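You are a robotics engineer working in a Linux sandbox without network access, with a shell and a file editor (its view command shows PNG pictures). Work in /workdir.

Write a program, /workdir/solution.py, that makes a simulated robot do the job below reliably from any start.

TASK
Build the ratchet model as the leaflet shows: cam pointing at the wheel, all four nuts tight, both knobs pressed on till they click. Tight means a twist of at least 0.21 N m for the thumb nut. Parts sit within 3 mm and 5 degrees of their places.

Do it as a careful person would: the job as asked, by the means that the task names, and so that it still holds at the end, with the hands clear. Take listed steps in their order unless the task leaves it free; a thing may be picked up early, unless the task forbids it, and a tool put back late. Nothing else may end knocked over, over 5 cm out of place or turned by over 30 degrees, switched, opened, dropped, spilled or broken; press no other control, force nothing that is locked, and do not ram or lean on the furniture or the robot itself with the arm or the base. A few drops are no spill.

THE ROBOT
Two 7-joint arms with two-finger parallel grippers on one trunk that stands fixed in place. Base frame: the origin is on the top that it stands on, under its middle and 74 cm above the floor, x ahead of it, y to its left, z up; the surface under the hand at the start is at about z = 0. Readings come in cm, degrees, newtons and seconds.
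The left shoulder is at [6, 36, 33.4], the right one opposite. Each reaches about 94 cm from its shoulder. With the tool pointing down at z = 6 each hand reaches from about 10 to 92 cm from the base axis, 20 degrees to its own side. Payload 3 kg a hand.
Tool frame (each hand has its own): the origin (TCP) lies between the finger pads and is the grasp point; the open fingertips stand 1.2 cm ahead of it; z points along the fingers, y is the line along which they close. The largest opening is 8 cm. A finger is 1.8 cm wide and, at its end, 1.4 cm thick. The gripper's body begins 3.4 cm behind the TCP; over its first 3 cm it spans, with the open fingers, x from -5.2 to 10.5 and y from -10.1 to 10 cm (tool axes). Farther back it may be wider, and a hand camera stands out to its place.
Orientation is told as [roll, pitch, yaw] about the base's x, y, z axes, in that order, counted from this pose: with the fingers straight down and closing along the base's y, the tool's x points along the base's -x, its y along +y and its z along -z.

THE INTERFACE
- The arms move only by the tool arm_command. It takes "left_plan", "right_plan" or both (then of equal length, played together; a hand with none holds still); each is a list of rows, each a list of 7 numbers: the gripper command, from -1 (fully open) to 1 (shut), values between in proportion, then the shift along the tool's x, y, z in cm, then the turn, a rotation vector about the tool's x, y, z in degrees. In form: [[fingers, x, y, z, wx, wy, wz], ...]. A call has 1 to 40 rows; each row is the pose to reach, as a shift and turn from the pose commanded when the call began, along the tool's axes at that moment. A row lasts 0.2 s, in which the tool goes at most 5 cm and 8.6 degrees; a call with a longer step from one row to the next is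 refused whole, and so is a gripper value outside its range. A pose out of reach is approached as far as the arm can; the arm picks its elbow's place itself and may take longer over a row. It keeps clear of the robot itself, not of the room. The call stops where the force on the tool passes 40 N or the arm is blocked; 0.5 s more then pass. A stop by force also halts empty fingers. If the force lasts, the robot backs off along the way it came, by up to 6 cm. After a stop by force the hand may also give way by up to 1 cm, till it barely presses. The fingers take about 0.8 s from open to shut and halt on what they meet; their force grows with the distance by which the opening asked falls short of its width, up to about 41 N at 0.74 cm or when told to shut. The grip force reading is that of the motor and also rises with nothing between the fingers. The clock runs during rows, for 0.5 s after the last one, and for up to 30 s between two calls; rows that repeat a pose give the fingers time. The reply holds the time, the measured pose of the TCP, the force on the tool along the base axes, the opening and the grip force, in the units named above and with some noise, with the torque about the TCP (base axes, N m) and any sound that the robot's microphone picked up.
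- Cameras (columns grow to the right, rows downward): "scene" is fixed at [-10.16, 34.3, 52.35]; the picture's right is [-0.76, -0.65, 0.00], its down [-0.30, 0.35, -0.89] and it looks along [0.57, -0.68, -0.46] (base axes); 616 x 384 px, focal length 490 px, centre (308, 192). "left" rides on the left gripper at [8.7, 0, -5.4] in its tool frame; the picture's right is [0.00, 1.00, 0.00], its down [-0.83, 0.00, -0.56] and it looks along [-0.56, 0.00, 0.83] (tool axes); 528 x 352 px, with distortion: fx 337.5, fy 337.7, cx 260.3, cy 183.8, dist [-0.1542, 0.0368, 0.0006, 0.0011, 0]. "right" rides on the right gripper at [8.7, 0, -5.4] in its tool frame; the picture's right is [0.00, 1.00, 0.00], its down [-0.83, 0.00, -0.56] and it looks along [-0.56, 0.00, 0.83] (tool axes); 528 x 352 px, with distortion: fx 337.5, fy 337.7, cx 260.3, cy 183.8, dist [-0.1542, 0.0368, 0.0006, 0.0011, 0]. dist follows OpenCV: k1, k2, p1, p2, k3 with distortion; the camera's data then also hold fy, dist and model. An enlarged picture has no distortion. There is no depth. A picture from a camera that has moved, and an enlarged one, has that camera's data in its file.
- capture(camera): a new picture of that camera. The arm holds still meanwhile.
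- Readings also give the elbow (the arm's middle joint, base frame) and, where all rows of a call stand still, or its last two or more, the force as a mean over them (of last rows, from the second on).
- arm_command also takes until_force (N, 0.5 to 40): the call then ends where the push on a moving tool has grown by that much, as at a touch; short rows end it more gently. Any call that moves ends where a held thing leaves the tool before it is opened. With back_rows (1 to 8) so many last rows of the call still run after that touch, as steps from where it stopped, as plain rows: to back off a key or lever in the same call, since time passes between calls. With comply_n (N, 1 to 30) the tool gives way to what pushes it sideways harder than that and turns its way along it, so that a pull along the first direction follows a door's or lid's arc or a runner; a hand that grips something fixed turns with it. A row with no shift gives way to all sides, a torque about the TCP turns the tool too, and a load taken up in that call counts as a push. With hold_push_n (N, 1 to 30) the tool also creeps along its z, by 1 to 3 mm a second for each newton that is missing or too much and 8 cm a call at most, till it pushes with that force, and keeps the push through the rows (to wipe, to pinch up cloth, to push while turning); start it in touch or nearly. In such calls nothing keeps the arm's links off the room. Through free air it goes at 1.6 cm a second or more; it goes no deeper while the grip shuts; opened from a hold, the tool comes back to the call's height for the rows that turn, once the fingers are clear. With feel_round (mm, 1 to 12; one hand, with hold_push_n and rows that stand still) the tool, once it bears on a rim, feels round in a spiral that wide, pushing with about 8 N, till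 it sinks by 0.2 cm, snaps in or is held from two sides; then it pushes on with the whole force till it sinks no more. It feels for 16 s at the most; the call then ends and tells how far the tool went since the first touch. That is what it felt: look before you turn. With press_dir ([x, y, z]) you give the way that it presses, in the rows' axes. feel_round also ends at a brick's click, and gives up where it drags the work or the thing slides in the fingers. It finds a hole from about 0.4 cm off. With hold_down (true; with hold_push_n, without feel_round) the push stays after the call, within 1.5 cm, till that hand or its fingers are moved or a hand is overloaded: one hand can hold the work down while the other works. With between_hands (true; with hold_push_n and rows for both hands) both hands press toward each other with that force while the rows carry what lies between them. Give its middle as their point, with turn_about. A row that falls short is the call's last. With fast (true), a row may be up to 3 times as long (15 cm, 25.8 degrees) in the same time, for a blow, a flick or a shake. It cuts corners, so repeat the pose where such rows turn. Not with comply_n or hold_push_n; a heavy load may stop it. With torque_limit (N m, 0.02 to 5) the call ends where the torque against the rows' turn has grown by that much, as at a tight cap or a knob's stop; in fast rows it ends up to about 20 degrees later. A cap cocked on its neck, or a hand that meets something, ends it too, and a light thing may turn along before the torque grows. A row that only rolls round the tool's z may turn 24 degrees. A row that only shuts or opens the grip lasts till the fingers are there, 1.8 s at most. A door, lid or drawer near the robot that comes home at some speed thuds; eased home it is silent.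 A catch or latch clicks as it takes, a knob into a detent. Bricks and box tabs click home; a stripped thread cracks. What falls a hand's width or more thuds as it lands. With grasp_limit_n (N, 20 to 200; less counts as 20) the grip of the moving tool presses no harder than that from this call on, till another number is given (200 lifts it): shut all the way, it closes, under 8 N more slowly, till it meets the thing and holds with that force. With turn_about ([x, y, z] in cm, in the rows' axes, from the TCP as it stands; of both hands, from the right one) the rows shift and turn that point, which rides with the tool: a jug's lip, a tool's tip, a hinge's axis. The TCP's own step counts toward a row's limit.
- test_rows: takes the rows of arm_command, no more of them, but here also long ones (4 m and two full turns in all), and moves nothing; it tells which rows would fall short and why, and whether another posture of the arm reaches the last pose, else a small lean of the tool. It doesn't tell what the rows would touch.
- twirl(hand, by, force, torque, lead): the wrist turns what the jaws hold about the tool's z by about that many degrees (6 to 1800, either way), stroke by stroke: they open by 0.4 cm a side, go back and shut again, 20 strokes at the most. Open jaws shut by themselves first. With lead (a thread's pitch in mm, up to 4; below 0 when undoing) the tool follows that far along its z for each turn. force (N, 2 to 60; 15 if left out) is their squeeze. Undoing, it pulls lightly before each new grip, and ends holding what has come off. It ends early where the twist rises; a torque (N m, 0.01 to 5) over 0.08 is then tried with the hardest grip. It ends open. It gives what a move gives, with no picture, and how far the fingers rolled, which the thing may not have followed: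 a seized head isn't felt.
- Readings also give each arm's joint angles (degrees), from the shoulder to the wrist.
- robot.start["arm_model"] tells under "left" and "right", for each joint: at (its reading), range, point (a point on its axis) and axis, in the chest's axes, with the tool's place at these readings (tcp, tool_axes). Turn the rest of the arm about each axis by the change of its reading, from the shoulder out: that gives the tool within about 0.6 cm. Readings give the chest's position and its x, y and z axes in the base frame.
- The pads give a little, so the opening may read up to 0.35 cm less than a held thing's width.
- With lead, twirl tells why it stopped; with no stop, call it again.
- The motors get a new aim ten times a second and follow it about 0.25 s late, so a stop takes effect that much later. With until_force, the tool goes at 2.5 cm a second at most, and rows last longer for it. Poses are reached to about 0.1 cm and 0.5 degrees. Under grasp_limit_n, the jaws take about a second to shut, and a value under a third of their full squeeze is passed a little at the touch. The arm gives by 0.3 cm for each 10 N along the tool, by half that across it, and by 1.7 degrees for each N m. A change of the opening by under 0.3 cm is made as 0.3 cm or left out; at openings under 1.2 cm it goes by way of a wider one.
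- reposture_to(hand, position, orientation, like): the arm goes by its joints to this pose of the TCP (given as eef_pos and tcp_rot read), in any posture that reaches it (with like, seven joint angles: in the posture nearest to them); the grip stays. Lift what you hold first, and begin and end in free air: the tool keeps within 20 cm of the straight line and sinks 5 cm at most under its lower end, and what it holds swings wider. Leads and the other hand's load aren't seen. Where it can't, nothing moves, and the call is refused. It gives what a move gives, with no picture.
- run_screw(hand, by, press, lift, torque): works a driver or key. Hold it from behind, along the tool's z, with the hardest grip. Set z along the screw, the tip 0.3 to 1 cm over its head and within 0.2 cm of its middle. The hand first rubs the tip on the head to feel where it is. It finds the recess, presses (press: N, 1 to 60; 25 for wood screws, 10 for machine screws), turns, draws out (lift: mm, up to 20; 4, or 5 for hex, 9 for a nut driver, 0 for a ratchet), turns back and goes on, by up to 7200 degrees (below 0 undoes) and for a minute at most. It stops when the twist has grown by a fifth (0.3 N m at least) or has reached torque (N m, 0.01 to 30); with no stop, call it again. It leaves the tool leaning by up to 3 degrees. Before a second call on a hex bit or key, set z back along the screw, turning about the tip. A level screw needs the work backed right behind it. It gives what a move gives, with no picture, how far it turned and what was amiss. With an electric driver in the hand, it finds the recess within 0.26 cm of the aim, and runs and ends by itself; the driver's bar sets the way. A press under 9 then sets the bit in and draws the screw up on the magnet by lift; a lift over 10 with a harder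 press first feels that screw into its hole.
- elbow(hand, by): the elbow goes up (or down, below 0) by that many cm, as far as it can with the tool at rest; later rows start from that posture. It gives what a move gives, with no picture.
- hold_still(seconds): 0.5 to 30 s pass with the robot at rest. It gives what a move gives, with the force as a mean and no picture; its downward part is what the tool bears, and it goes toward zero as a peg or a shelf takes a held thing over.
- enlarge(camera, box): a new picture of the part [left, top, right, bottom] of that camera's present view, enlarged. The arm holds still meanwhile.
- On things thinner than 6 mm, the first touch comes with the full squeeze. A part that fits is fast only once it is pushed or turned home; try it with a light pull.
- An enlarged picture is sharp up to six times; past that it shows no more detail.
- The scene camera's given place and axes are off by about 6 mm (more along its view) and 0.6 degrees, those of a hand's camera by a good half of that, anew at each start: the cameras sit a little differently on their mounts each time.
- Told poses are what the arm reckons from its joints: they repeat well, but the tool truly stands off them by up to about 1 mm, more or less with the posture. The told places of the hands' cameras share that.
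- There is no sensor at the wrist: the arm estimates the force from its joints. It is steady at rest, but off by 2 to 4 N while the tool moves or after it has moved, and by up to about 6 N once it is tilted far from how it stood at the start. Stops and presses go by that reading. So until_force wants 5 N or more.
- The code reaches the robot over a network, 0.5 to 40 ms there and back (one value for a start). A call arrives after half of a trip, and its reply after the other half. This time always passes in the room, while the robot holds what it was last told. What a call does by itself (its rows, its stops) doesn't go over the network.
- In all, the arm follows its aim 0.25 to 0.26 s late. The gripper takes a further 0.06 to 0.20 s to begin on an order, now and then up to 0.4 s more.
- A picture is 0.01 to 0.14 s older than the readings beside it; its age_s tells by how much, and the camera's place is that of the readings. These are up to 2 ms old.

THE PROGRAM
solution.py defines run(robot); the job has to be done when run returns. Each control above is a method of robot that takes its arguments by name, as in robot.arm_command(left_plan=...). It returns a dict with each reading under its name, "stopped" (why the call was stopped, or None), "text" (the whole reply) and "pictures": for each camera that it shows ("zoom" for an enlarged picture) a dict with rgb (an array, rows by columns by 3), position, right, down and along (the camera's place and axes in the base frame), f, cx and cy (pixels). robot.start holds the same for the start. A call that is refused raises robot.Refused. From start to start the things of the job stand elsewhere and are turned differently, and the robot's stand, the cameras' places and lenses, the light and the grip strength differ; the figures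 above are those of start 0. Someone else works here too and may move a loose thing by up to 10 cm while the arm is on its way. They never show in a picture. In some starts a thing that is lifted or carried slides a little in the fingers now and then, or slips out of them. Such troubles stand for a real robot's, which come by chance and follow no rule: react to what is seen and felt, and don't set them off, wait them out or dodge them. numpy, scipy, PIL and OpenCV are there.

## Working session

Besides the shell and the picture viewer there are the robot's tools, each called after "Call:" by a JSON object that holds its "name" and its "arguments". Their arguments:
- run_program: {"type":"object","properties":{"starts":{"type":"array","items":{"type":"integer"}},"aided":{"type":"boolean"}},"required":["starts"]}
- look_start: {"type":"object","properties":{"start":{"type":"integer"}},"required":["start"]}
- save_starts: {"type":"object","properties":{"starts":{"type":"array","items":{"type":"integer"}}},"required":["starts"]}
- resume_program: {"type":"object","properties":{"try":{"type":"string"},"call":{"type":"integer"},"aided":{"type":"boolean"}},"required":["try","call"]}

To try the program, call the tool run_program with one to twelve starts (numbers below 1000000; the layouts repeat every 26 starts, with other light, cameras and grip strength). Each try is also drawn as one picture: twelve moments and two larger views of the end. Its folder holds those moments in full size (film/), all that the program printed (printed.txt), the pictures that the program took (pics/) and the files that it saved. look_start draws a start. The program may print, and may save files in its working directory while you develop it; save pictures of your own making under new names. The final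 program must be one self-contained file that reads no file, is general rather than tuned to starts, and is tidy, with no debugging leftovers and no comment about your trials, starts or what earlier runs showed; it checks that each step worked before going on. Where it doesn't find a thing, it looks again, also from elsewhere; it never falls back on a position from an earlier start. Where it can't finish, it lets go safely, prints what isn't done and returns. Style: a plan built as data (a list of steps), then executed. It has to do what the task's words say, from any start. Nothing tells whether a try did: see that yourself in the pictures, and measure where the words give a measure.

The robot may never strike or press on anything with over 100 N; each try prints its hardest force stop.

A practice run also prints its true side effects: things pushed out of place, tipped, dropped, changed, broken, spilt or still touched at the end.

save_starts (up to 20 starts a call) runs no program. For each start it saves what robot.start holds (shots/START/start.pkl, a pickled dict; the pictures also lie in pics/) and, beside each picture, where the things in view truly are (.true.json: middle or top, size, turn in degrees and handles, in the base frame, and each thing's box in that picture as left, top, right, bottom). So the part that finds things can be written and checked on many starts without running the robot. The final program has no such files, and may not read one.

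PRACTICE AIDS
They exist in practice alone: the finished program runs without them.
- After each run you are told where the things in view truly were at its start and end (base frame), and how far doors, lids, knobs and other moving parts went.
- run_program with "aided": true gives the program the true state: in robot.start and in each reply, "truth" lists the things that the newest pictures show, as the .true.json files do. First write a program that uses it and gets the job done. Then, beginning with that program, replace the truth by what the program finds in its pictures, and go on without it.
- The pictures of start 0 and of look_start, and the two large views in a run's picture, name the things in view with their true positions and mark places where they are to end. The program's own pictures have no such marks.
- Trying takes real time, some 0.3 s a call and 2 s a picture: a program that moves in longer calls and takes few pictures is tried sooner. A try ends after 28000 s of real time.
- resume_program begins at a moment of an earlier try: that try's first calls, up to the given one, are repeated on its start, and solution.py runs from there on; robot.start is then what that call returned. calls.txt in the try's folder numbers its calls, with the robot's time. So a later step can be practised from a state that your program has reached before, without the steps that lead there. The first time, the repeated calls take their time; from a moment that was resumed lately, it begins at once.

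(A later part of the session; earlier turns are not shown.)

Call:
{"name": "run_program", "arguments": {"starts": [40,44,46,26,27,28,29,30,31,35,36,38], "aided": true}}

```text
start 40: the program ran to its end; ended at 1868 s after 1464 calls; force stops 5, the hardest at 40 N; side effects: none; picture: runs/068_start40/film.png
truly, at the start (base frame, cm): ratchet model base middle [32.5, -12.0, 3.7], turned -90.0 degrees; wide bronze bush middle [15.3, 9.9, 0.5], turned 101.0 degrees; toothed ratchet wheel middle [28.1, 11.6, 2.5], turned -106.0 degrees; green model pawl middle [24.8, -35.9, 1.1], turned -141.0 degrees; red model pawl middle [17.4, -25.7, 1.1], turned 135.0 degrees; yellow selector cam middle [12.2, 16.3, 2.9], turned 31.0 degrees; black spring block middle [40.9, -49.9, 1.1], turned 171.0 degrees; cover spacer middle [20.6, -10.0, 1.9], turned -155.0 degrees; cover spacer middle [49.7, -38.1, 1.9], turned -86.0 degrees; cover spacer middle [42.6, -43.8, 1.9], turned 21.0 degrees; cover spacer middle [59.9, -47.3, 1.9], turned -76.0 degrees; clear model cover middle [42.5, 13.0, 1.2], turned -90.0 degrees; thumb nut middle [41.8, -26.9, 0.8], turned -159.0 degrees; thumb nut middle [38.0, -34.4, 0.8], turned -84.0 degrees; thumb nut middle [32.1, -26.7, 0.8], turned -118.0 degrees; thumb nut middle [33.9, -45.4, 0.8], turned 122.0 degrees
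truly, at the end (base frame, cm): ratchet model base middle [32.3, -12.0, 3.7], turned -91.0 degrees; toothed ratchet wheel middle [32.4, -8.1, 5.1], turned -176.0 degrees; green model pawl middle [35.3, -14.6, 2.7], turned -91.0 degrees; red model pawl middle [29.3, -14.5, 2.7], turned -90.0 degrees; yellow selector cam middle [32.3, -14.4, 4.5], turned -90.0 degrees; black spring block middle [37.1, -13.8, 2.7], turned -89.0 degrees; black spring block middle [26.7, -13.7, 2.7], turned 89.0 degrees; cover spacer middle [38.2, -21.0, 3.5], turned -76.0 degrees; cover spacer middle [26.4, -3.0, 3.5], turned 50.0 degrees; cover spacer middle [26.2, -20.9, 3.5], turned 128.0 degrees; cover spacer middle [38.3, -3.0, 3.5], turned -140.0 degrees; clear model cover middle [32.3, -12.0, 6.5], turned -91.0 degrees; thumb nut middle [38.2, -21.0, 6.6], turned -153.0 degrees; thumb nut middle [26.4, -2.9, 6.6], turned 26.0 degrees; thumb nut middle [26.2, -20.9, 6.6], turned -167.0 degrees; thumb nut middle [38.4, -3.0, 6.6], turned -8.0 degrees
210 put the green pawl on its pin: reposture_to was refused: it found no way there; nothing moved | 259 put the green pawl on its pin: the green pawl does not sit well | 382 put the cam between the pawls, pointing at the wheel: the green pawl does not sit well | 432 put the cam between the pawls, pointing at the wheel: the cam stands otherwise than was thought | 749 put the spring block beside the red pawl: the spring block slipped out of the fingers | 1868 DONE | 1868 real 1695s

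start 44: the program ran to its end; ended at 1938 s after 1488 calls; force stops 4, the hardest at 40 N; side effects: none; picture: runs/068_start44/film.png
truly, at the start (base frame, cm): ratchet model base middle [30.0, -36.8, 3.7], turned -93.0 degrees; wide bronze bush middle [14.5, -44.4, 0.5], turned 23.0 degrees; toothed ratchet wheel middle [7.9, -11.6, 2.5], turned -177.0 degrees; green model pawl middle [47.7, -66.5, 1.1], turned -148.0 degrees; red model pawl middle [16.7, -61.7, 1.1], turned 126.0 degrees; yellow selector cam middle [18.8, -10.3, 2.9], turned 123.0 degrees; black spring block middle [16.6, -26.6, 1.1], turned 122.0 degrees; black spring block middle [15.4, -71.1, 1.1], turned 12.0 degrees; cover spacer middle [26.8, -68.7, 1.9], turned 34.0 degrees; cover spacer middle [36.9, -61.2, 1.9], turned 91.0 degrees; cover spacer middle [22.4, -54.5, 1.9], turned 112.0 degrees; cover spacer middle [42.9, -60.5, 1.9], turned -152.0 degrees; clear model cover middle [34.1, -6.6, 1.2], turned -98.0 degrees; thumb nut middle [38.0, -54.5, 0.8], turned -42.0 degrees; thumb nut middle [31.3, -57.0, 0.8], turned 49.0 degrees; thumb nut middle [35.9, -71.4, 0.8], turned -77.0 degrees
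truly, at the end (base frame, cm): ratchet model base middle [35.9, -37.7, 3.7], turned -103.0 degrees; toothed ratchet wheel middle [36.8, -34.0, 5.1], turned -136.0 degrees; green model pawl middle [38.3, -40.9, 2.7], turned -102.0 degrees; red model pawl middle [32.4, -39.6, 2.7], turned -102.0 degrees; yellow selector cam middle [35.4, -40.1, 4.5], turned -103.0 degrees; black spring block middle [40.2, -40.5, 2.7], turned -103.0 degrees; black spring block middle [30.9, -38.4, 2.7], turned 77.0 degrees; cover spacer middle [43.8, -30.2, 3.5], turned 105.0 degrees; cover spacer middle [39.8, -47.7, 3.5], turned -129.0 degrees; cover spacer middle [28.0, -45.1, 3.5], turned 84.0 degrees; cover spacer middle [32.0, -27.5, 3.5], turned 120.0 degrees; clear model cover middle [35.8, -37.5, 6.5], turned -103.0 degrees; thumb nut middle [39.8, -47.8, 6.6], turned -75.0 degrees; thumb nut middle [28.1, -45.1, 6.6], turned -55.0 degrees; thumb nut middle [43.8, -30.2, 6.6], turned -66.0 degrees; thumb nut middle [32.1, -27.6, 6.6], turned 36.0 degrees
1938 DONE | 1938 real 1592s

start 46: the program ran to its end; ended at 2639 s after 1937 calls; force stops 3, the hardest at 40 N; side effects: none; picture: runs/068_start46/film.png
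truly, at the start (base frame, cm): ratchet model base middle [25.4, -44.9, 3.7], turned 93.0 degrees; wide bronze bush middle [37.8, -34.0, 0.5], turned -38.0 degrees; toothed ratchet wheel middle [7.2, -21.3, 2.5], turned -145.0 degrees; green model pawl middle [30.1, -76.9, 1.1], turned 73.0 degrees; red model pawl middle [47.2, -73.8, 1.1], turned 51.0 degrees; yellow selector cam middle [21.8, -14.4, 2.9], turned 40.0 degrees; black spring block middle [24.7, -81.2, 1.1], turned -43.0 degrees; black spring block middle [38.2, -51.9, 1.1], turned -37.0 degrees; cover spacer middle [54.7, -73.4, 1.9], turned 34.0 degrees; cover spacer middle [20.1, -69.6, 1.9], turned -147.0 degrees; cover spacer middle [50.0, -64.7, 1.9], turned -16.0 degrees; cover spacer middle [48.4, -56.2, 1.9], turned -135.0 degrees; clear model cover middle [42.6, -14.9, 1.2], turned -89.0 degrees; thumb nut middle [38.4, -46.4, 0.8], turned -158.0 degrees; thumb nut middle [36.2, -61.6, 0.8], turned -80.0 degrees; thumb nut middle [26.4, -67.6, 0.8], turned -144.0 degrees
truly, at the end (base frame, cm): ratchet model base middle [34.1, -40.0, 3.7], turned 80.0 degrees; toothed ratchet wheel middle [33.4, -43.7, 5.1], turned 159.0 degrees; green model pawl middle [31.5, -36.9, 2.7], turned 80.0 degrees; red model pawl middle [37.5, -37.9, 2.7], turned 81.0 degrees; yellow selector cam middle [34.5, -37.6, 4.5], turned 80.0 degrees; black spring block middle [39.1, -39.0, 2.7], turned -100.0 degrees; black spring block middle [29.6, -37.4, 2.7], turned 80.0 degrees; cover spacer middle [26.6, -47.9, 3.5], turned -116.0 degrees; cover spacer middle [38.4, -49.9, 3.5], turned -138.0 degrees; cover spacer middle [41.5, -32.2, 3.5], turned 142.0 degrees; cover spacer middle [29.7, -30.1, 3.5],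 turned 123.0 degrees; clear model cover middle [34.2, -40.0, 6.5], turned 80.0 degrees; thumb nut middle [26.6, -47.8, 6.6], turned -128.0 degrees; thumb nut middle [29.7, -30.1, 6.6], turned -115.0 degrees; thumb nut middle [41.5, -32.2, 6.6], turned -49.0 degrees; thumb nut middle [38.4, -49.9, 6.6], turned -95.0 degrees
136 make room for the works: the purple knob is not between the fingers | 262 make room for the works: the purple knob slipped out of the fingers | 554 put the cam between the pawls, pointing at the wheel: the cam slipped out of the fingers | 701 put the cam between the pawls, pointing at the wheel: reposture_to was refused: it found no way there; nothing moved | 849 put the cam between the pawls, pointing at the wheel: the cam slipped out of the fingers | 876 put the cam between the pawls, pointing at the wheel: the base is not where it was | 2073 put the thumb nut on stud 4: the thumb nut slipped out of the fingers | 2487 put the purple knob on its shaft: the purple knob is not where it was | 2639 DONE | 2639 real 2303s

start 26: the program ran to its end; ended at 1697 s after 1305 calls; force stops 3, the hardest at 40 N; side effects: none; picture: runs/068_start26/film.png
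truly, at the start (base frame, cm): ratchet model base middle [33.4, -42.2, 3.7], turned -89.0 degrees; wide bronze bush middle [19.8, -37.3, 0.5], turned -49.0 degrees; toothed ratchet wheel middle [27.8, -16.1, 2.5], turned 102.0 degrees; green model pawl middle [27.2, -77.3, 1.1], turned 55.0 degrees; red model pawl middle [33.8, -71.2, 1.1], turned -111.0 degrees; yellow selector cam middle [12.8, -13.1, 2.9], turned -138.0 degrees; black spring block middle [55.3, -72.3, 1.1], turned 177.0 degrees; black spring block middle [47.4, -42.3, 1.1], turned 41.0 degrees; cover spacer middle [22.4, -54.4, 1.9], turned 57.0 degrees; cover spacer middle [63.8, -71.9, 1.9], turned -97.0 degrees; cover spacer middle [11.2, -66.9, 1.9], turned 141.0 degrees; cover spacer middle [22.0, -73.1, 1.9], turned 87.0 degrees; clear model cover middle [42.5, -17.0, 1.2], turned -90.0 degrees; thumb nut middle [29.7, -57.6, 0.8], turned 49.0 degrees; thumb nut middle [42.6, -64.1, 0.8], turned -23.0 degrees; thumb nut middle [33.8, -63.1, 0.8], turned -111.0 degrees
truly, at the end (base frame, cm): ratchet model base middle [34.2, -40.9, 3.7], turned -98.0 degrees; toothed ratchet wheel middle [34.7, -37.2, 5.1], turned -65.0 degrees; green model pawl middle [36.8, -43.9, 2.7], turned -98.0 degrees; red model pawl middle [30.9, -43.1, 2.7], turned -97.0 degrees; yellow selector cam middle [33.9, -43.4, 4.5], turned -96.0 degrees; black spring block middle [38.7, -43.4, 2.7], turned -98.0 degrees; black spring block middle [29.2, -42.1, 2.7], turned 82.0 degrees; cover spacer middle [38.9, -50.7, 3.5], turned -65.0 degrees; cover spacer middle [41.3, -32.9, 3.5], turned 43.0 degrees; cover spacer middle [29.4, -31.2, 3.5], turned 117.0 degrees; cover spacer middle [27.1, -49.0, 3.5],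 turned 4.0 degrees; clear model cover middle [34.3, -40.9, 6.5], turned -98.0 degrees; thumb nut middle [38.9, -50.7, 6.6], turned 70.0 degrees; thumb nut middle [29.4, -31.2, 6.6], turned 118.0 degrees; thumb nut middle [27.0, -49.1, 6.6], turned 134.0 degrees; thumb nut middle [41.3, -32.8, 6.6], turned 171.0 degrees
436 put the spring block beside the red pawl: the spring block is not between the fingers | 1351 put the thumb nut on stud 4: the right arm was stopped on its way | 1697 DONE | 1697 real 1500s

start 27: the program ran to its end; ended at 1687 s after 1400 calls; force stops 8, the hardest at 40 N; side effects: none; picture: runs/068_start27/film.png
truly, at the start (base frame, cm): ratchet model base middle [26.9, -39.1, 3.7], turned -13.0 degrees; wide bronze bush middle [17.1, -7.4, 0.5], turned 21.0 degrees; toothed ratchet wheel middle [20.2, -21.3, 2.5], turned -66.0 degrees; green model pawl middle [40.4, -70.6, 1.1], turned -73.0 degrees; red model pawl middle [26.5, -59.3, 1.1], turned 6.0 degrees; yellow selector cam middle [24.7, -5.3, 2.9], turned -147.0 degrees; black spring block middle [29.8, -71.7, 1.1], turned 155.0 degrees; cover spacer middle [44.9, -60.1, 1.9], turned -53.0 degrees; cover spacer middle [38.7, -80.4, 1.9], turned -79.0 degrees; cover spacer middle [40.7, -59.5, 1.9], turned -35.0 degrees; cover spacer middle [45.9, -77.0, 1.9], turned 61.0 degrees; clear model cover middle [39.6, -12.6, 1.2], turned -71.0 degrees; thumb nut middle [41.6, -53.2, 0.8], turned -100.0 degrees; thumb nut middle [34.9, -55.8, 0.8], turned 79.0 degrees; thumb nut middle [34.8, -63.5, 0.8], turned -102.0 degrees; thumb nut middle [24.6, -70.9, 0.8], turned -88.0 degrees
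truly, at the end (base frame, cm): ratchet model base middle [38.2, -38.0, 3.7], turned -12.0 degrees; toothed ratchet wheel middle [34.5, -37.3, 5.1], turned -43.0 degrees; green model pawl middle [41.3, -35.6, 2.7], turned -13.0 degrees; red model pawl middle [40.1, -41.5, 2.7], turned -12.0 degrees; yellow selector cam middle [40.6, -38.6, 4.5], turned -12.0 degrees; black spring block middle [40.9, -33.7, 2.7], turned -12.0 degrees; black spring block middle [39.0, -43.1, 2.7], turned 168.0 degrees; cover spacer middle [48.2, -34.1, 3.5], turned -48.0 degrees; cover spacer middle [30.7, -30.3, 3.5], turned -58.0 degrees; cover spacer middle [45.7, -45.8, 3.5], turned 167.0 degrees; cover spacer middle [28.1, -42.0, 3.5], turned -149.0 degrees; clear model cover middle [38.2, -38.1, 6.5], turned -12.0 degrees; thumb nut middle [48.2, -34.1, 6.6], turned -58.0 degrees; thumb nut middle [45.7, -45.8, 6.6], turned -126.0 degrees; thumb nut middle [28.1, -42.0, 6.6], turned 144.0 degrees; thumb nut middle [30.6, -30.3, 6.6], turned 124.0 degrees
84 make room for the works: the yellow knob is not between the fingers | 680 put the cover on the spacers: the cover slipped out of the fingers | 1687 DONE | 1687 real 1344s

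start 28: the program ran to its end; ended at 1824 s after 1340 calls; force stops 6, the hardest at 40 N; side effects: none; picture: runs/068_start28/film.png
truly, at the start (base frame, cm): ratchet model base middle [22.5, -36.0, 3.7], turned 83.0 degrees; wide bronze bush middle [27.8, -18.7, 0.5], turned 30.0 degrees; toothed ratchet wheel middle [16.4, -11.6, 2.5], turned 52.0 degrees; green model pawl middle [56.8, -65.0, 1.1], turned 47.0 degrees; red model pawl middle [36.5, -45.9, 1.1], turned -133.0 degrees; yellow selector cam middle [25.9, -6.3, 2.9], turned 65.0 degrees; black spring block middle [44.9, -43.7, 1.1], turned 134.0 degrees; black spring block middle [20.6, -58.0, 1.1], turned 62.0 degrees; cover spacer middle [45.2, -70.4, 1.9], turned 12.0 degrees; cover spacer middle [16.2, -50.3, 1.9], turned -62.0 degrees; cover spacer middle [29.4, -58.3, 1.9], turned -65.0 degrees; cover spacer middle [65.3, -63.2, 1.9], turned 17.0 degrees; clear model cover middle [42.3, -5.2, 1.2], turned -96.0 degrees; thumb nut middle [38.3, -33.2, 0.8], turned 87.0 degrees; thumb nut middle [38.9, -53.5, 0.8], turned -110.0 degrees; thumb nut middle [34.6, -61.7, 0.8], turned -4.0 degrees
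truly, at the end (base frame, cm): ratchet model base middle [35.6, -29.1, 3.7], turned 83.0 degrees; toothed ratchet wheel middle [35.1, -32.9, 5.1], turned 0.0 degrees; green model pawl middle [32.9, -26.2, 2.7], turned 81.0 degrees; red model pawl middle [38.8, -26.9, 2.7], turned 82.0 degrees; yellow selector cam middle [35.9, -26.7, 4.5], turned 84.0 degrees; black spring block middle [40.5, -27.9, 2.7], turned -98.0 degrees; black spring block middle [31.0, -26.8, 2.7], turned 84.0 degrees; cover spacer middle [40.4, -38.8, 3.5], turned -115.0 degrees; cover spacer middle [30.8, -19.5, 3.5], turned 116.0 degrees; cover spacer middle [42.6, -21.0, 3.5], turned 144.0 degrees; cover spacer middle [28.5, -37.3, 3.5], turned 9.0 degrees; clear model cover middle [35.7, -29.2, 6.5], turned 83.0 degrees; thumb nut middle [40.4, -38.8, 6.6], turned -146.0 degrees; thumb nut middle [30.7, -19.5, 6.6], turned 156.0 degrees; thumb nut middle [42.6, -20.9, 6.6], turned 89.0 degrees; thumb nut middle [28.5, -37.3, 6.6], turned 50.0 degrees
1824 DONE | 1824 real 1503s

start 29: the program ran to its end; ended at 1730 s after 1329 calls; force stops 3, the hardest at 40 N; side effects: none; picture: runs/068_start29/film.png
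truly, at the start (base frame, cm): ratchet model base middle [20.2, -15.2, 3.7], turned 79.0 degrees; wide bronze bush middle [16.4, 7.9, 0.5], turned -19.0 degrees; toothed ratchet wheel middle [24.5, 4.6, 2.5], turned -82.0 degrees; green model pawl middle [18.3, -44.6, 1.1], turned 122.0 degrees; red model pawl middle [32.4, -59.4, 1.1], turned 23.0 degrees; yellow selector cam middle [26.8, 14.3, 2.9], turned -147.0 degrees; black spring block middle [50.5, -47.8, 1.1], turned 176.0 degrees; cover spacer middle [24.5, -33.4, 1.9], turned 79.0 degrees; cover spacer middle [37.4, -24.4, 1.9], turned 142.0 degrees; cover spacer middle [35.7, -35.2, 1.9], turned -161.0 degrees; cover spacer middle [43.1, -25.5, 1.9], turned 43.0 degrees; clear model cover middle [40.0, -1.6, 1.2], turned -93.0 degrees; thumb nut middle [43.5, -30.5, 0.8], turned -13.0 degrees; thumb nut middle [43.7, -39.3, 0.8], turned -18.0 degrees; thumb nut middle [39.8, -53.1, 0.8], turned -118.0 degrees; big purple knob middle [36.0, -18.7, 1.6], turned 9.0 degrees
truly, at the end (base frame, cm): ratchet model base middle [21.2, -8.8, 3.7], turned 57.0 degrees; toothed ratchet wheel middle [19.0, -11.9, 5.1], turned -43.0 degrees; green model pawl middle [20.0, -5.0, 2.7], turned 57.0 degrees; red model pawl middle [25.0, -8.3, 2.7], turned 56.0 degrees; yellow selector cam middle [22.5, -6.7, 4.5], turned 56.0 degrees; black spring block middle [26.1, -9.9, 2.7], turned -123.0 degrees; black spring block middle [18.1, -4.6, 2.7], turned 57.0 degrees; cover spacer middle [21.2, -19.6, 3.5], turned -40.0 degrees; cover spacer middle [21.1, 2.0, 3.5], turned -15.0 degrees; cover spacer middle [11.2, -13.0, 3.5], turned 176.0 degrees; cover spacer middle [31.1, -4.6, 3.5], turned 104.0 degrees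; clear model cover middle [21.2, -8.9, 6.5], turned 57.0 degrees; thumb nut middle [21.1, 2.0, 6.6], turned 100.0 degrees; thumb nut middle [31.1, -4.6, 6.6], turned 43.0 degrees; thumb nut middle [21.2, -19.6, 6.6], turned -100.0 degrees; thumb nut middle [11.2, -13.0, 6.6], turned 113.0 degrees
537 put the spring block beside the red pawl: the spring block is not where it was | 728 put the spacer on stud 3: reposture_to was refused: it found no way there; nothing moved | 1730 DONE | 1730 real 1514s

start 30: the program ran to its end; ended at 1412 s after 1129 calls; force stops 2, the hardest at 40 N; side effects: none; picture: runs/068_start30/film.png
truly, at the start (base frame, cm): ratchet model base middle [32.5, -52.0, 3.7], turned -90.0 degrees; wide bronze bush middle [20.2, -50.5, 0.5], turned -37.0 degrees; toothed ratchet wheel middle [26.4, -29.3, 2.5], turned -162.0 degrees; green model pawl middle [14.0, -56.1, 1.1], turned -18.0 degrees; red model pawl middle [17.2, -67.0, 1.1], turned -139.0 degrees; yellow selector cam middle [24.9, -17.5, 2.9], turned 125.0 degrees; black spring block middle [30.6, -78.5, 1.1], turned 15.0 degrees; black spring block middle [16.1, -74.2, 1.1], turned -32.0 degrees; cover spacer middle [36.7, -65.3, 1.9], turned -30.0 degrees; cover spacer middle [17.3, -80.8, 1.9], turned -102.0 degrees; cover spacer middle [46.3, -65.7, 1.9], turned -147.0 degrees; cover spacer middle [25.3, -69.6, 1.9], turned -145.0 degrees; clear model cover middle [42.0, -23.5, 1.2], turned -89.0 degrees; thumb nut middle [39.6, -70.8, 0.8], turned -134.0 degrees; thumb nut middle [52.4, -76.5, 0.8], turned -79.0 degrees; thumb nut middle [46.6, -70.8, 0.8], turned 132.0 degrees
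truly, at the end (base frame, cm): ratchet model base middle [34.0, -51.9, 3.7], turned -98.0 degrees; toothed ratchet wheel middle [34.5, -48.2, 5.1], turned -25.0 degrees; green model pawl middle [36.6, -55.0, 2.7], turned -99.0 degrees; red model pawl middle [30.6, -54.1, 2.7], turned -98.0 degrees; yellow selector cam middle [33.6, -54.4, 4.5], turned -97.0 degrees; black spring block middle [38.5, -54.4, 2.7], turned -99.0 degrees; black spring block middle [29.0, -53.1, 2.7], turned 82.0 degrees; cover spacer middle [38.6, -61.7, 3.5], turned 167.0 degrees; cover spacer middle [41.2, -43.9, 3.5], turned 59.0 degrees; clear model cover middle [33.9, -51.9, 6.5], turned -98.0 degrees; thumb nut middle [38.6, -61.7, 6.6], turned -122.0 degrees; thumb nut middle [41.2, -43.9, 6.6], turned 127.0 degrees; thumb nut middle [29.3, -42.2, 6.6], turned 17.0 degrees; thumb nut middle [26.8, -60.0, 6.6], turned -72.0 degrees; big purple knob middle [34.5, -48.2, 7.7], turned -150.0 degrees; small yellow knob middle [33.6, -54.9, 7.2], turned -19.0 degrees
1412 DONE | 1412 real 1194s

start 31: the program ran to its end; ended at 1169 s after 848 calls; force stops 0; side effects: none; picture: runs/068_start31/film.png
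truly, at the start (base frame, cm): ratchet model base middle [19.7, -15.9, 3.7], turned -173.0 degrees; wide bronze bush middle [8.7, 0.5, 0.5], turned 148.0 degrees; toothed ratchet wheel middle [19.4, 1.4, 2.5], turned 130.0 degrees; green model pawl middle [42.5, -15.9, 1.1], turned 175.0 degrees; red model pawl middle [28.1, -43.1, 1.1], turned 41.0 degrees; yellow selector cam middle [29.6, 4.9, 2.9], turned -69.0 degrees; black spring block middle [47.2, -30.1, 1.1], turned -46.0 degrees; black spring block middle [51.5, -45.1, 1.1], turned 101.0 degrees; cover spacer middle [19.5, -27.4, 1.9], turned -64.0 degrees; cover spacer middle [39.6, -46.7, 1.9], turned 59.0 degrees; cover spacer middle [37.2, -9.5, 1.9], turned -109.0 degrees; cover spacer middle [34.4, -35.6, 1.9], turned -15.0 degrees; clear model cover middle [42.7, 14.7, 1.2], turned -89.0 degrees; thumb nut middle [31.3, -30.8, 0.8], turned 89.0 degrees; thumb nut middle [41.2, -33.1, 0.8], turned 139.0 degrees; thumb nut middle [22.9, -32.8, 0.8], turned -138.0 degrees
truly, at the end (base frame, cm): ratchet model base middle [27.7, -9.5, 3.7], turned -166.0 degrees; toothed ratchet wheel middle [31.4, -8.6, 5.1], turned -5.0 degrees; green model pawl middle [25.9, -13.2, 2.7], turned -168.0 degrees; red model pawl middle [24.5, -7.3, 2.7], turned -167.0 degrees; yellow selector cam middle [25.3, -10.1, 4.5], turned -163.0 degrees; black spring block middle [27.1, -14.7, 2.7], turned -166.0 degrees; black spring block middle [24.8, -5.3, 2.7], turned 14.0 degrees; cover spacer middle [20.5, -17.5, 3.5], turned 143.0 degrees; cover spacer middle [39.6, -46.7, 1.9], turned 59.0 degrees; cover spacer middle [14.3, -39.5, 0.9], turned 15.0 degrees; cover spacer middle [34.4, -35.6, 1.9], turned -15.0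 degrees; clear model cover middle [42.7, 14.7, 1.2], turned -89.0 degrees; thumb nut middle [31.3, -30.8, 0.8], turned 89.0 degrees; thumb nut middle [41.2, -33.1, 0.8], turned 139.0 degrees; thumb nut middle [35.4, -24.9, 0.8], turned -141.0 degrees; thumb nut middle [44.3, -40.5, 0.8], turned -16.0 degrees
 2: the spacer slipped out of the fingers | 972 put the spacer on stud 2: the spacer cannot be brought to its place | 993 put the spacer on stud 2: the spacer cannot be brought to its place | 1013 put the spacer on stud 2: the spacer cannot be brought to its place | 1032 put the spacer on stud 2: the spacer cannot be brought to its place | 1052 put the spacer on stud 2: the spacer cannot be brought to its place | 1071 put the spacer on stud 2: the spacer cannot be brought to its place | 1090 put the spacer on stud 2: the spacer cannot be brought to its place | 1110 put the spacer on stud 2: the spacer cannot be brought to its place | 1128 put the spacer on stud 2: the spacer cannot be brought to its place | 1150 put the spacer on stud 2: the spacer cannot be brought to its place | 1169 put the spacer on stud 2: the spacer cannot be brought to its place | 1169 GAVE UP 11 | 1169 real 1047s

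start 35: the program ran to its end; ended at 1486 s after 1158 calls; force stops 4, the hardest at 40 N; side effects: none; picture: runs/068_start35/film.png
truly, at the start (base frame, cm): ratchet model base middle [27.1, -20.8, 3.7], turned 173.0 degrees; wide bronze bush middle [13.6, 5.0, 0.5], turned -83.0 degrees; toothed ratchet wheel middle [6.9, -10.5, 2.5], turned 9.0 degrees; green model pawl middle [26.0, -35.0, 1.1], turned 83.0 degrees; red model pawl middle [28.0, -47.9, 1.1], turned -117.0 degrees; yellow selector cam middle [22.6, 5.2, 2.9], turned 34.0 degrees; black spring block middle [17.4, -43.2, 1.1], turned -93.0 degrees; black spring block middle [43.3, -47.7, 1.1], turned 134.0 degrees; cover spacer middle [41.1, -55.2, 1.9], turned 2.0 degrees; cover spacer middle [52.6, -60.1, 1.9], turned 110.0 degrees; cover spacer middle [42.1, -40.3, 1.9], turned 157.0 degrees; clear model cover middle [39.5, 4.9, 1.2], turned -100.0 degrees; thumb nut middle [31.1, -35.0, 0.8], turned -24.0 degrees; thumb nut middle [40.7, -35.3, 0.8], turned 171.0 degrees; thumb nut middle [37.3, -41.8, 0.8], turned 113.0 degrees; thumb nut middle [37.6, -49.2, 0.8], turned 31.0 degrees
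truly, at the end (base frame, cm): ratchet model base middle [28.6, -15.1, 3.7], turned 148.0 degrees; toothed ratchet wheel middle [31.8, -17.1, 5.1], turned -7.0 degrees; green model pawl middle [24.8, -16.3, 2.7], turned 148.0 degrees; red model pawl middle [27.9, -11.2, 2.7], turned 148.0 degrees; yellow selector cam middle [26.5, -13.8, 4.5], turned 148.0 degrees; black spring block middle [29.5, -10.1, 2.7], turned -32.0 degrees; black spring block middle [24.5, -18.2, 2.7], turned 149.0 degrees; cover spacer middle [24.1, -5.3, 3.5], turned -104.0 degrees; cover spacer middle [39.3, -14.7, 3.5], turned -103.0 degrees; cover spacer middle [33.1, -24.9, 3.5], turned -6.0 degrees; cover spacer middle [17.8, -15.5, 3.5], turned 132.0 degrees; clear model cover middle [28.6, -15.0, 6.5], turned 148.0 degrees; thumb nut middle [17.8, -15.5, 6.6], turned 168.0 degrees; thumb nut middle [24.1, -5.3, 6.6], turned 3.0 degrees; thumb nut middle [39.4, -14.8, 6.6], turned 160.0 degrees; thumb nut middle [33.1, -25.0, 6.6], turned 10.0 degrees
1486 DONE | 1486 real 1243s

start 36: the program ran to its end; ended at 1752 s after 1312 calls; force stops 3, the hardest at 40 N; side effects: none; picture: runs/068_start36/film.png
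truly, at the start (base frame, cm): ratchet model base middle [22.4, -16.1, 3.7], turned 77.0 degrees; wide bronze bush middle [24.4, 0.3, 0.5], turned 171.0 degrees; toothed ratchet wheel middle [20.5, 8.9, 2.5], turned 114.0 degrees; green model pawl middle [27.4, -42.8, 1.1], turned 7.0 degrees; red model pawl middle [22.9, -37.1, 1.1], turned -164.0 degrees; yellow selector cam middle [13.8, 18.7, 2.9], turned -94.0 degrees; black spring block middle [15.3, -44.3, 1.1], turned -3.0 degrees; black spring block middle [49.7, -40.6, 1.1], turned -147.0 degrees; cover spacer middle [47.5, -4.8, 1.9], turned 37.0 degrees; cover spacer middle [31.6, 2.0, 1.9], turned -172.0 degrees; cover spacer middle [39.4, -15.7, 1.9], turned -42.0 degrees; cover spacer middle [41.4, -39.2, 1.9], turned -135.0 degrees; clear model cover middle [42.5, 13.0, 1.2], turned -90.0 degrees; thumb nut middle [32.5, -31.6, 0.8], turned -81.0 degrees; thumb nut middle [45.8, -31.2, 0.8], turned -87.0 degrees; thumb nut middle [35.9, -40.9, 0.8], turned -83.0 degrees
truly, at the end (base frame, cm): ratchet model base middle [19.5, -7.0, 3.7], turned 73.0 degrees; toothed ratchet wheel middle [18.4, -10.6, 5.1], turned 163.0 degrees; green model pawl middle [17.3, -3.6, 2.7], turned 74.0 degrees; red model pawl middle [23.1, -5.4, 2.7], turned 74.0 degrees; yellow selector cam middle [20.2, -4.6, 4.5], turned 74.0 degrees; black spring block middle [15.4, -3.9, 2.7], turned 74.0 degrees; black spring block middle [24.5, -6.6, 2.7], turned -107.0 degrees; cover spacer middle [27.8, -0.2, 3.5], turned -127.0 degrees; cover spacer middle [11.1, -13.9, 3.5], turned 110.0 degrees; cover spacer middle [16.3, 3.3, 3.5], turned 180.0 degrees; cover spacer middle [22.6, -17.3, 3.5], turned 153.0 degrees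; clear model cover middle [19.5, -7.0, 6.5], turned 73.0 degrees; thumb nut middle [16.3, 3.4, 6.6], turned 14.0 degrees; thumb nut middle [27.8, -0.1, 6.6], turned 53.0 degrees; thumb nut middle [22.6, -17.4, 6.6], turned -111.0 degrees; thumb nut middle [11.1, -13.9, 6.6], turned -119.0 degrees
290 put the cam between the pawls, pointing at the wheel: the cam stands otherwise than was thought | 718 put the spacer on stud 4: the spacer slipped out of the fingers | 1752 DONE | 1752 real 1480s

start 38: the program ran to its end; ended at 1660 s after 1271 calls; force stops 7, the hardest at 40 N; side effects: none; picture: runs/068_start38/film.png
truly, at the start (base frame, cm): ratchet model base middle [29.7, -31.0, 3.7], turned -98.0 degrees; wide bronze bush middle [8.0, -16.8, 0.5], turned -163.0 degrees; toothed ratchet wheel middle [26.2, -3.1, 2.5], turned 8.0 degrees; green model pawl middle [47.7, -54.5, 1.1], turned -1.0 degrees; red model pawl middle [25.7, -63.6, 1.1], turned -94.0 degrees; black spring block middle [22.0, -54.1, 1.1], turned -157.0 degrees; black spring block middle [41.1, -56.7, 1.1], turned -80.0 degrees; cover spacer middle [36.7, -48.1, 1.9], turned 165.0 degrees; cover spacer middle [33.3, -64.3, 1.9], turned 163.0 degrees; cover spacer middle [27.5, -49.2, 1.9], turned 4.0 degrees; cover spacer middle [52.8, -62.2, 1.9], turned -163.0 degrees; clear model cover middle [42.8, -4.6, 1.2], turned -89.0 degrees; thumb nut middle [42.5, -47.7, 0.8], turned -98.0 degrees; thumb nut middle [36.2, -54.4, 0.8], turned 152.0 degrees; thumb nut middle [27.3, -53.8, 0.8], turned -113.0 degrees; big purple knob middle [46.3, -27.4, 1.6], turned 62.0 degrees
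truly, at the end (base frame, cm): ratchet model base middle [32.5, -26.4, 3.7], turned -72.0 degrees; toothed ratchet wheel middle [31.3, -22.8, 5.1], turned -115.0 degrees; green model pawl middle [36.1, -27.9, 2.7], turned -71.0 degrees; red model pawl middle [30.4, -29.8, 2.7], turned -70.0 degrees; yellow selector cam middle [33.2, -28.7, 4.5], turned -70.0 degrees; black spring block middle [28.5, -29.5, 2.7], turned 108.0 degrees; black spring block middle [37.6, -26.6, 2.7], turned -73.0 degrees; cover spacer middle [40.9, -33.1, 3.5], turned -13.0 degrees; cover spacer middle [24.0, -19.7, 3.5], turned -132.0 degrees; cover spacer middle [29.5, -36.8, 3.5], turned 68.0 degrees; cover spacer middle [35.5, -16.0, 3.5], turned 17.0 degrees; clear model cover middle [32.4, -26.4, 6.5], turned -72.0 degrees; thumb nut middle [40.9, -33.1, 6.6], turned 11.0 degrees; thumb nut middle [24.0, -19.6, 6.6], turned 7.0 degrees; thumb nut middle [29.5, -36.8, 6.6], turned -116.0 degrees; thumb nut middle [35.5, -16.0, 6.6], turned -43.0 degrees
444 make room for the spacers: reposture_to was refused: it found no way there; nothing moved | 1660 DONE | 1660 real 1423s
```

```bash
cd /workdir; grep -n "== step 11" runs/068_start31/dbg.txt; awk '/== step 11/{f=1} f' runs/068_start31/dbg.txt | cut -c1-190 | head -70
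```

```text
203: 880 == step 11 put the spacer on stud 2
 880 == step 11 put the spacer on stud 2
 880   take spacer right lean 0 lift [ 2.99  5.2  10.5 ] cost 65/31 
 899    127 hover spacer [ 29.75 -37.18   0.    92.47] d [-0.    0.06  0.    2.33] 0.80/0.79 T [29.8, -37.2, 1.9] -22.0 t0
 905    128 grasp spacer [ 29.73 -37.18   0.01  93.47] d [-0.02  0.    0.01  3.33] 0.92/0.80 T [29.8, -37.2, 1.9] -22.0 t0
 908    width 1.74 27.6
 910    STOP stopped in row 5 (right hand): the held thing left the tool; the commanded pose is now the measured one
 910    STOP stopped in row 5 (right hand): the held thing left the tool; the commanded pose is now the measured one
 910 put the spacer on stud 2: the spacer slipped out of the fingers
 927    129 inspect spacer [ 14.73 -41.31   0.88 -74.75] d [ -0.12  -2.02  -1.12 -74.75] 0.85/1.00 T [14.3, -39.5, 0.9] 15.0 t90
 927   take thumb nut right lean -12 lift [0. 0. 5.] cost 79/9 
 942    130 hover thumb nut [ 22.89 -32.76  -0.01  -4.77] d [-0.11  0.02 -0.01 -8.03] 1.00/1.00 T [22.9, -32.8, 0.8] -138.0 t0
 946    131 grasp thumb nut [ 22.83 -32.78  -0.05   1.08] d [-0.06 -0.01 -0.04 -2.19] 0.99/1.00 T [22.9, -32.8, 0.8] -138.0 t0
 949    width 2.73 26.8
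 950    REF [  -5.   16.   29. -159.  154.  201.   61.] -> [  23.   -8.   20. -142.  103.  173.  -51.] [48.5 -5.9 29.1] guard 2.9>19.3 w 2.73
 950    REF [  -5.   16.   29. -159.  154.  201.   61.] -> [   9.    4.   24. -150.  128.  187.    5.] [ 41.3 -22.9  12.8] guard 2.9>15.0 w 2.73
 952    REF [  -1.   10.   30. -155.  138.  194.   36.] -> [   9.    4.   24. -150.  128.  187.    5.] [ 41.3 -22.9  12.8] guard 7.6>15.0 w 2.73
 954    REF [   6.    4.   27. -151.  126.  187.    7.] -> [  23.   -8.   20. -142.  103.  173.  -51.] [48.5 -5.9 29.1] guard 14.9>19.3 w 2.73
 972 put the spacer on stud 2: the spacer cannot be brought to its place
 993    132 inspect spacer [ 14.76 -41.31   0.93 -74.82] d [  0.49  -1.71  -1.07 -74.82] 0.87/0.97 T [14.3, -39.5, 0.9] 15.0 t90
 993 put the spacer on stud 2: the spacer cannot be brought to its place
1013    133 inspect spacer [ 14.77 -41.31   0.92 -74.71] d [  0.51  -1.72  -1.08 -74.71] 0.84/0.99 T [14.3, -39.5, 0.9] 15.0 t90
1013 put the spacer on stud 2: the spacer cannot be brought to its place
1032    134 inspect spacer [ 14.71 -41.34   0.86 -74.77] d [  0.46  -1.82  -1.14 -74.77] 0.85/0.97 T [14.3, -39.5, 0.9] 15.0 t90
1032 put the spacer on stud 2: the spacer cannot be brought to its place
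1052    135 inspect spacer [ 13.75 -37.71   0.92 105.19] d [ -0.51   1.81  -1.08 105.19] 0.87/1.00 T [14.3, -39.5, 0.9] 15.0 t90
1052 put the spacer on stud 2: the spacer cannot be brought to its place
1071    136 inspect spacer [ 14.71 -41.34   0.84 -74.95] d [  0.44  -1.78  -1.16 -74.95] 0.84/1.00 T [14.3, -39.5, 0.9] 15.0 t90
1071 put the spacer on stud 2: the spacer cannot be brought to its place
1090    137 inspect spacer [ 13.76 -37.7    0.94 105.25] d [ -0.49   1.82  -1.06 105.25] 0.85/0.95 T [14.3, -39.5, 0.9] 15.0 t90
1090 put the spacer on stud 2: the spacer cannot be brought to its place
1110    138 inspect spacer [ 14.76 -41.32   0.97 -74.75] d [  0.53  -1.82  -1.03 -74.75] 0.87/0.96 T [14.3, -39.5, 0.9] 15.0 t90
1110 put the spacer on stud 2: the spacer cannot be brought to its place
1128    139 inspect spacer [ 14.75 -41.3    0.94 -74.75] d [  0.46  -1.76  -1.06 -74.75] 0.92/1.00 T [14.3, -39.5, 0.9] 15.0 t90
1128 put the spacer on stud 2: the spacer cannot be brought to its place
1150    140 inspect spacer [ 14.73 -41.33   0.89 -75.01] d [  0.47  -1.82  -1.11 -75.01] 0.88/1.00 T [14.3, -39.5, 0.9] 15.0 t90
1150 put the spacer on stud 2: the spacer cannot be brought to its place
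1169    141 inspect spacer [ 13.75 -37.67   0.87 105.09] d [ -0.52   1.86  -1.13 105.09] 0.88/1.00 T [14.3, -39.5, 0.9] 15.0 t90
1169 put the spacer on stud 2: the spacer cannot be brought to its place
1169 GAVE UP 11
1169  rss 318 cpu 263
1169 real 1047s
```

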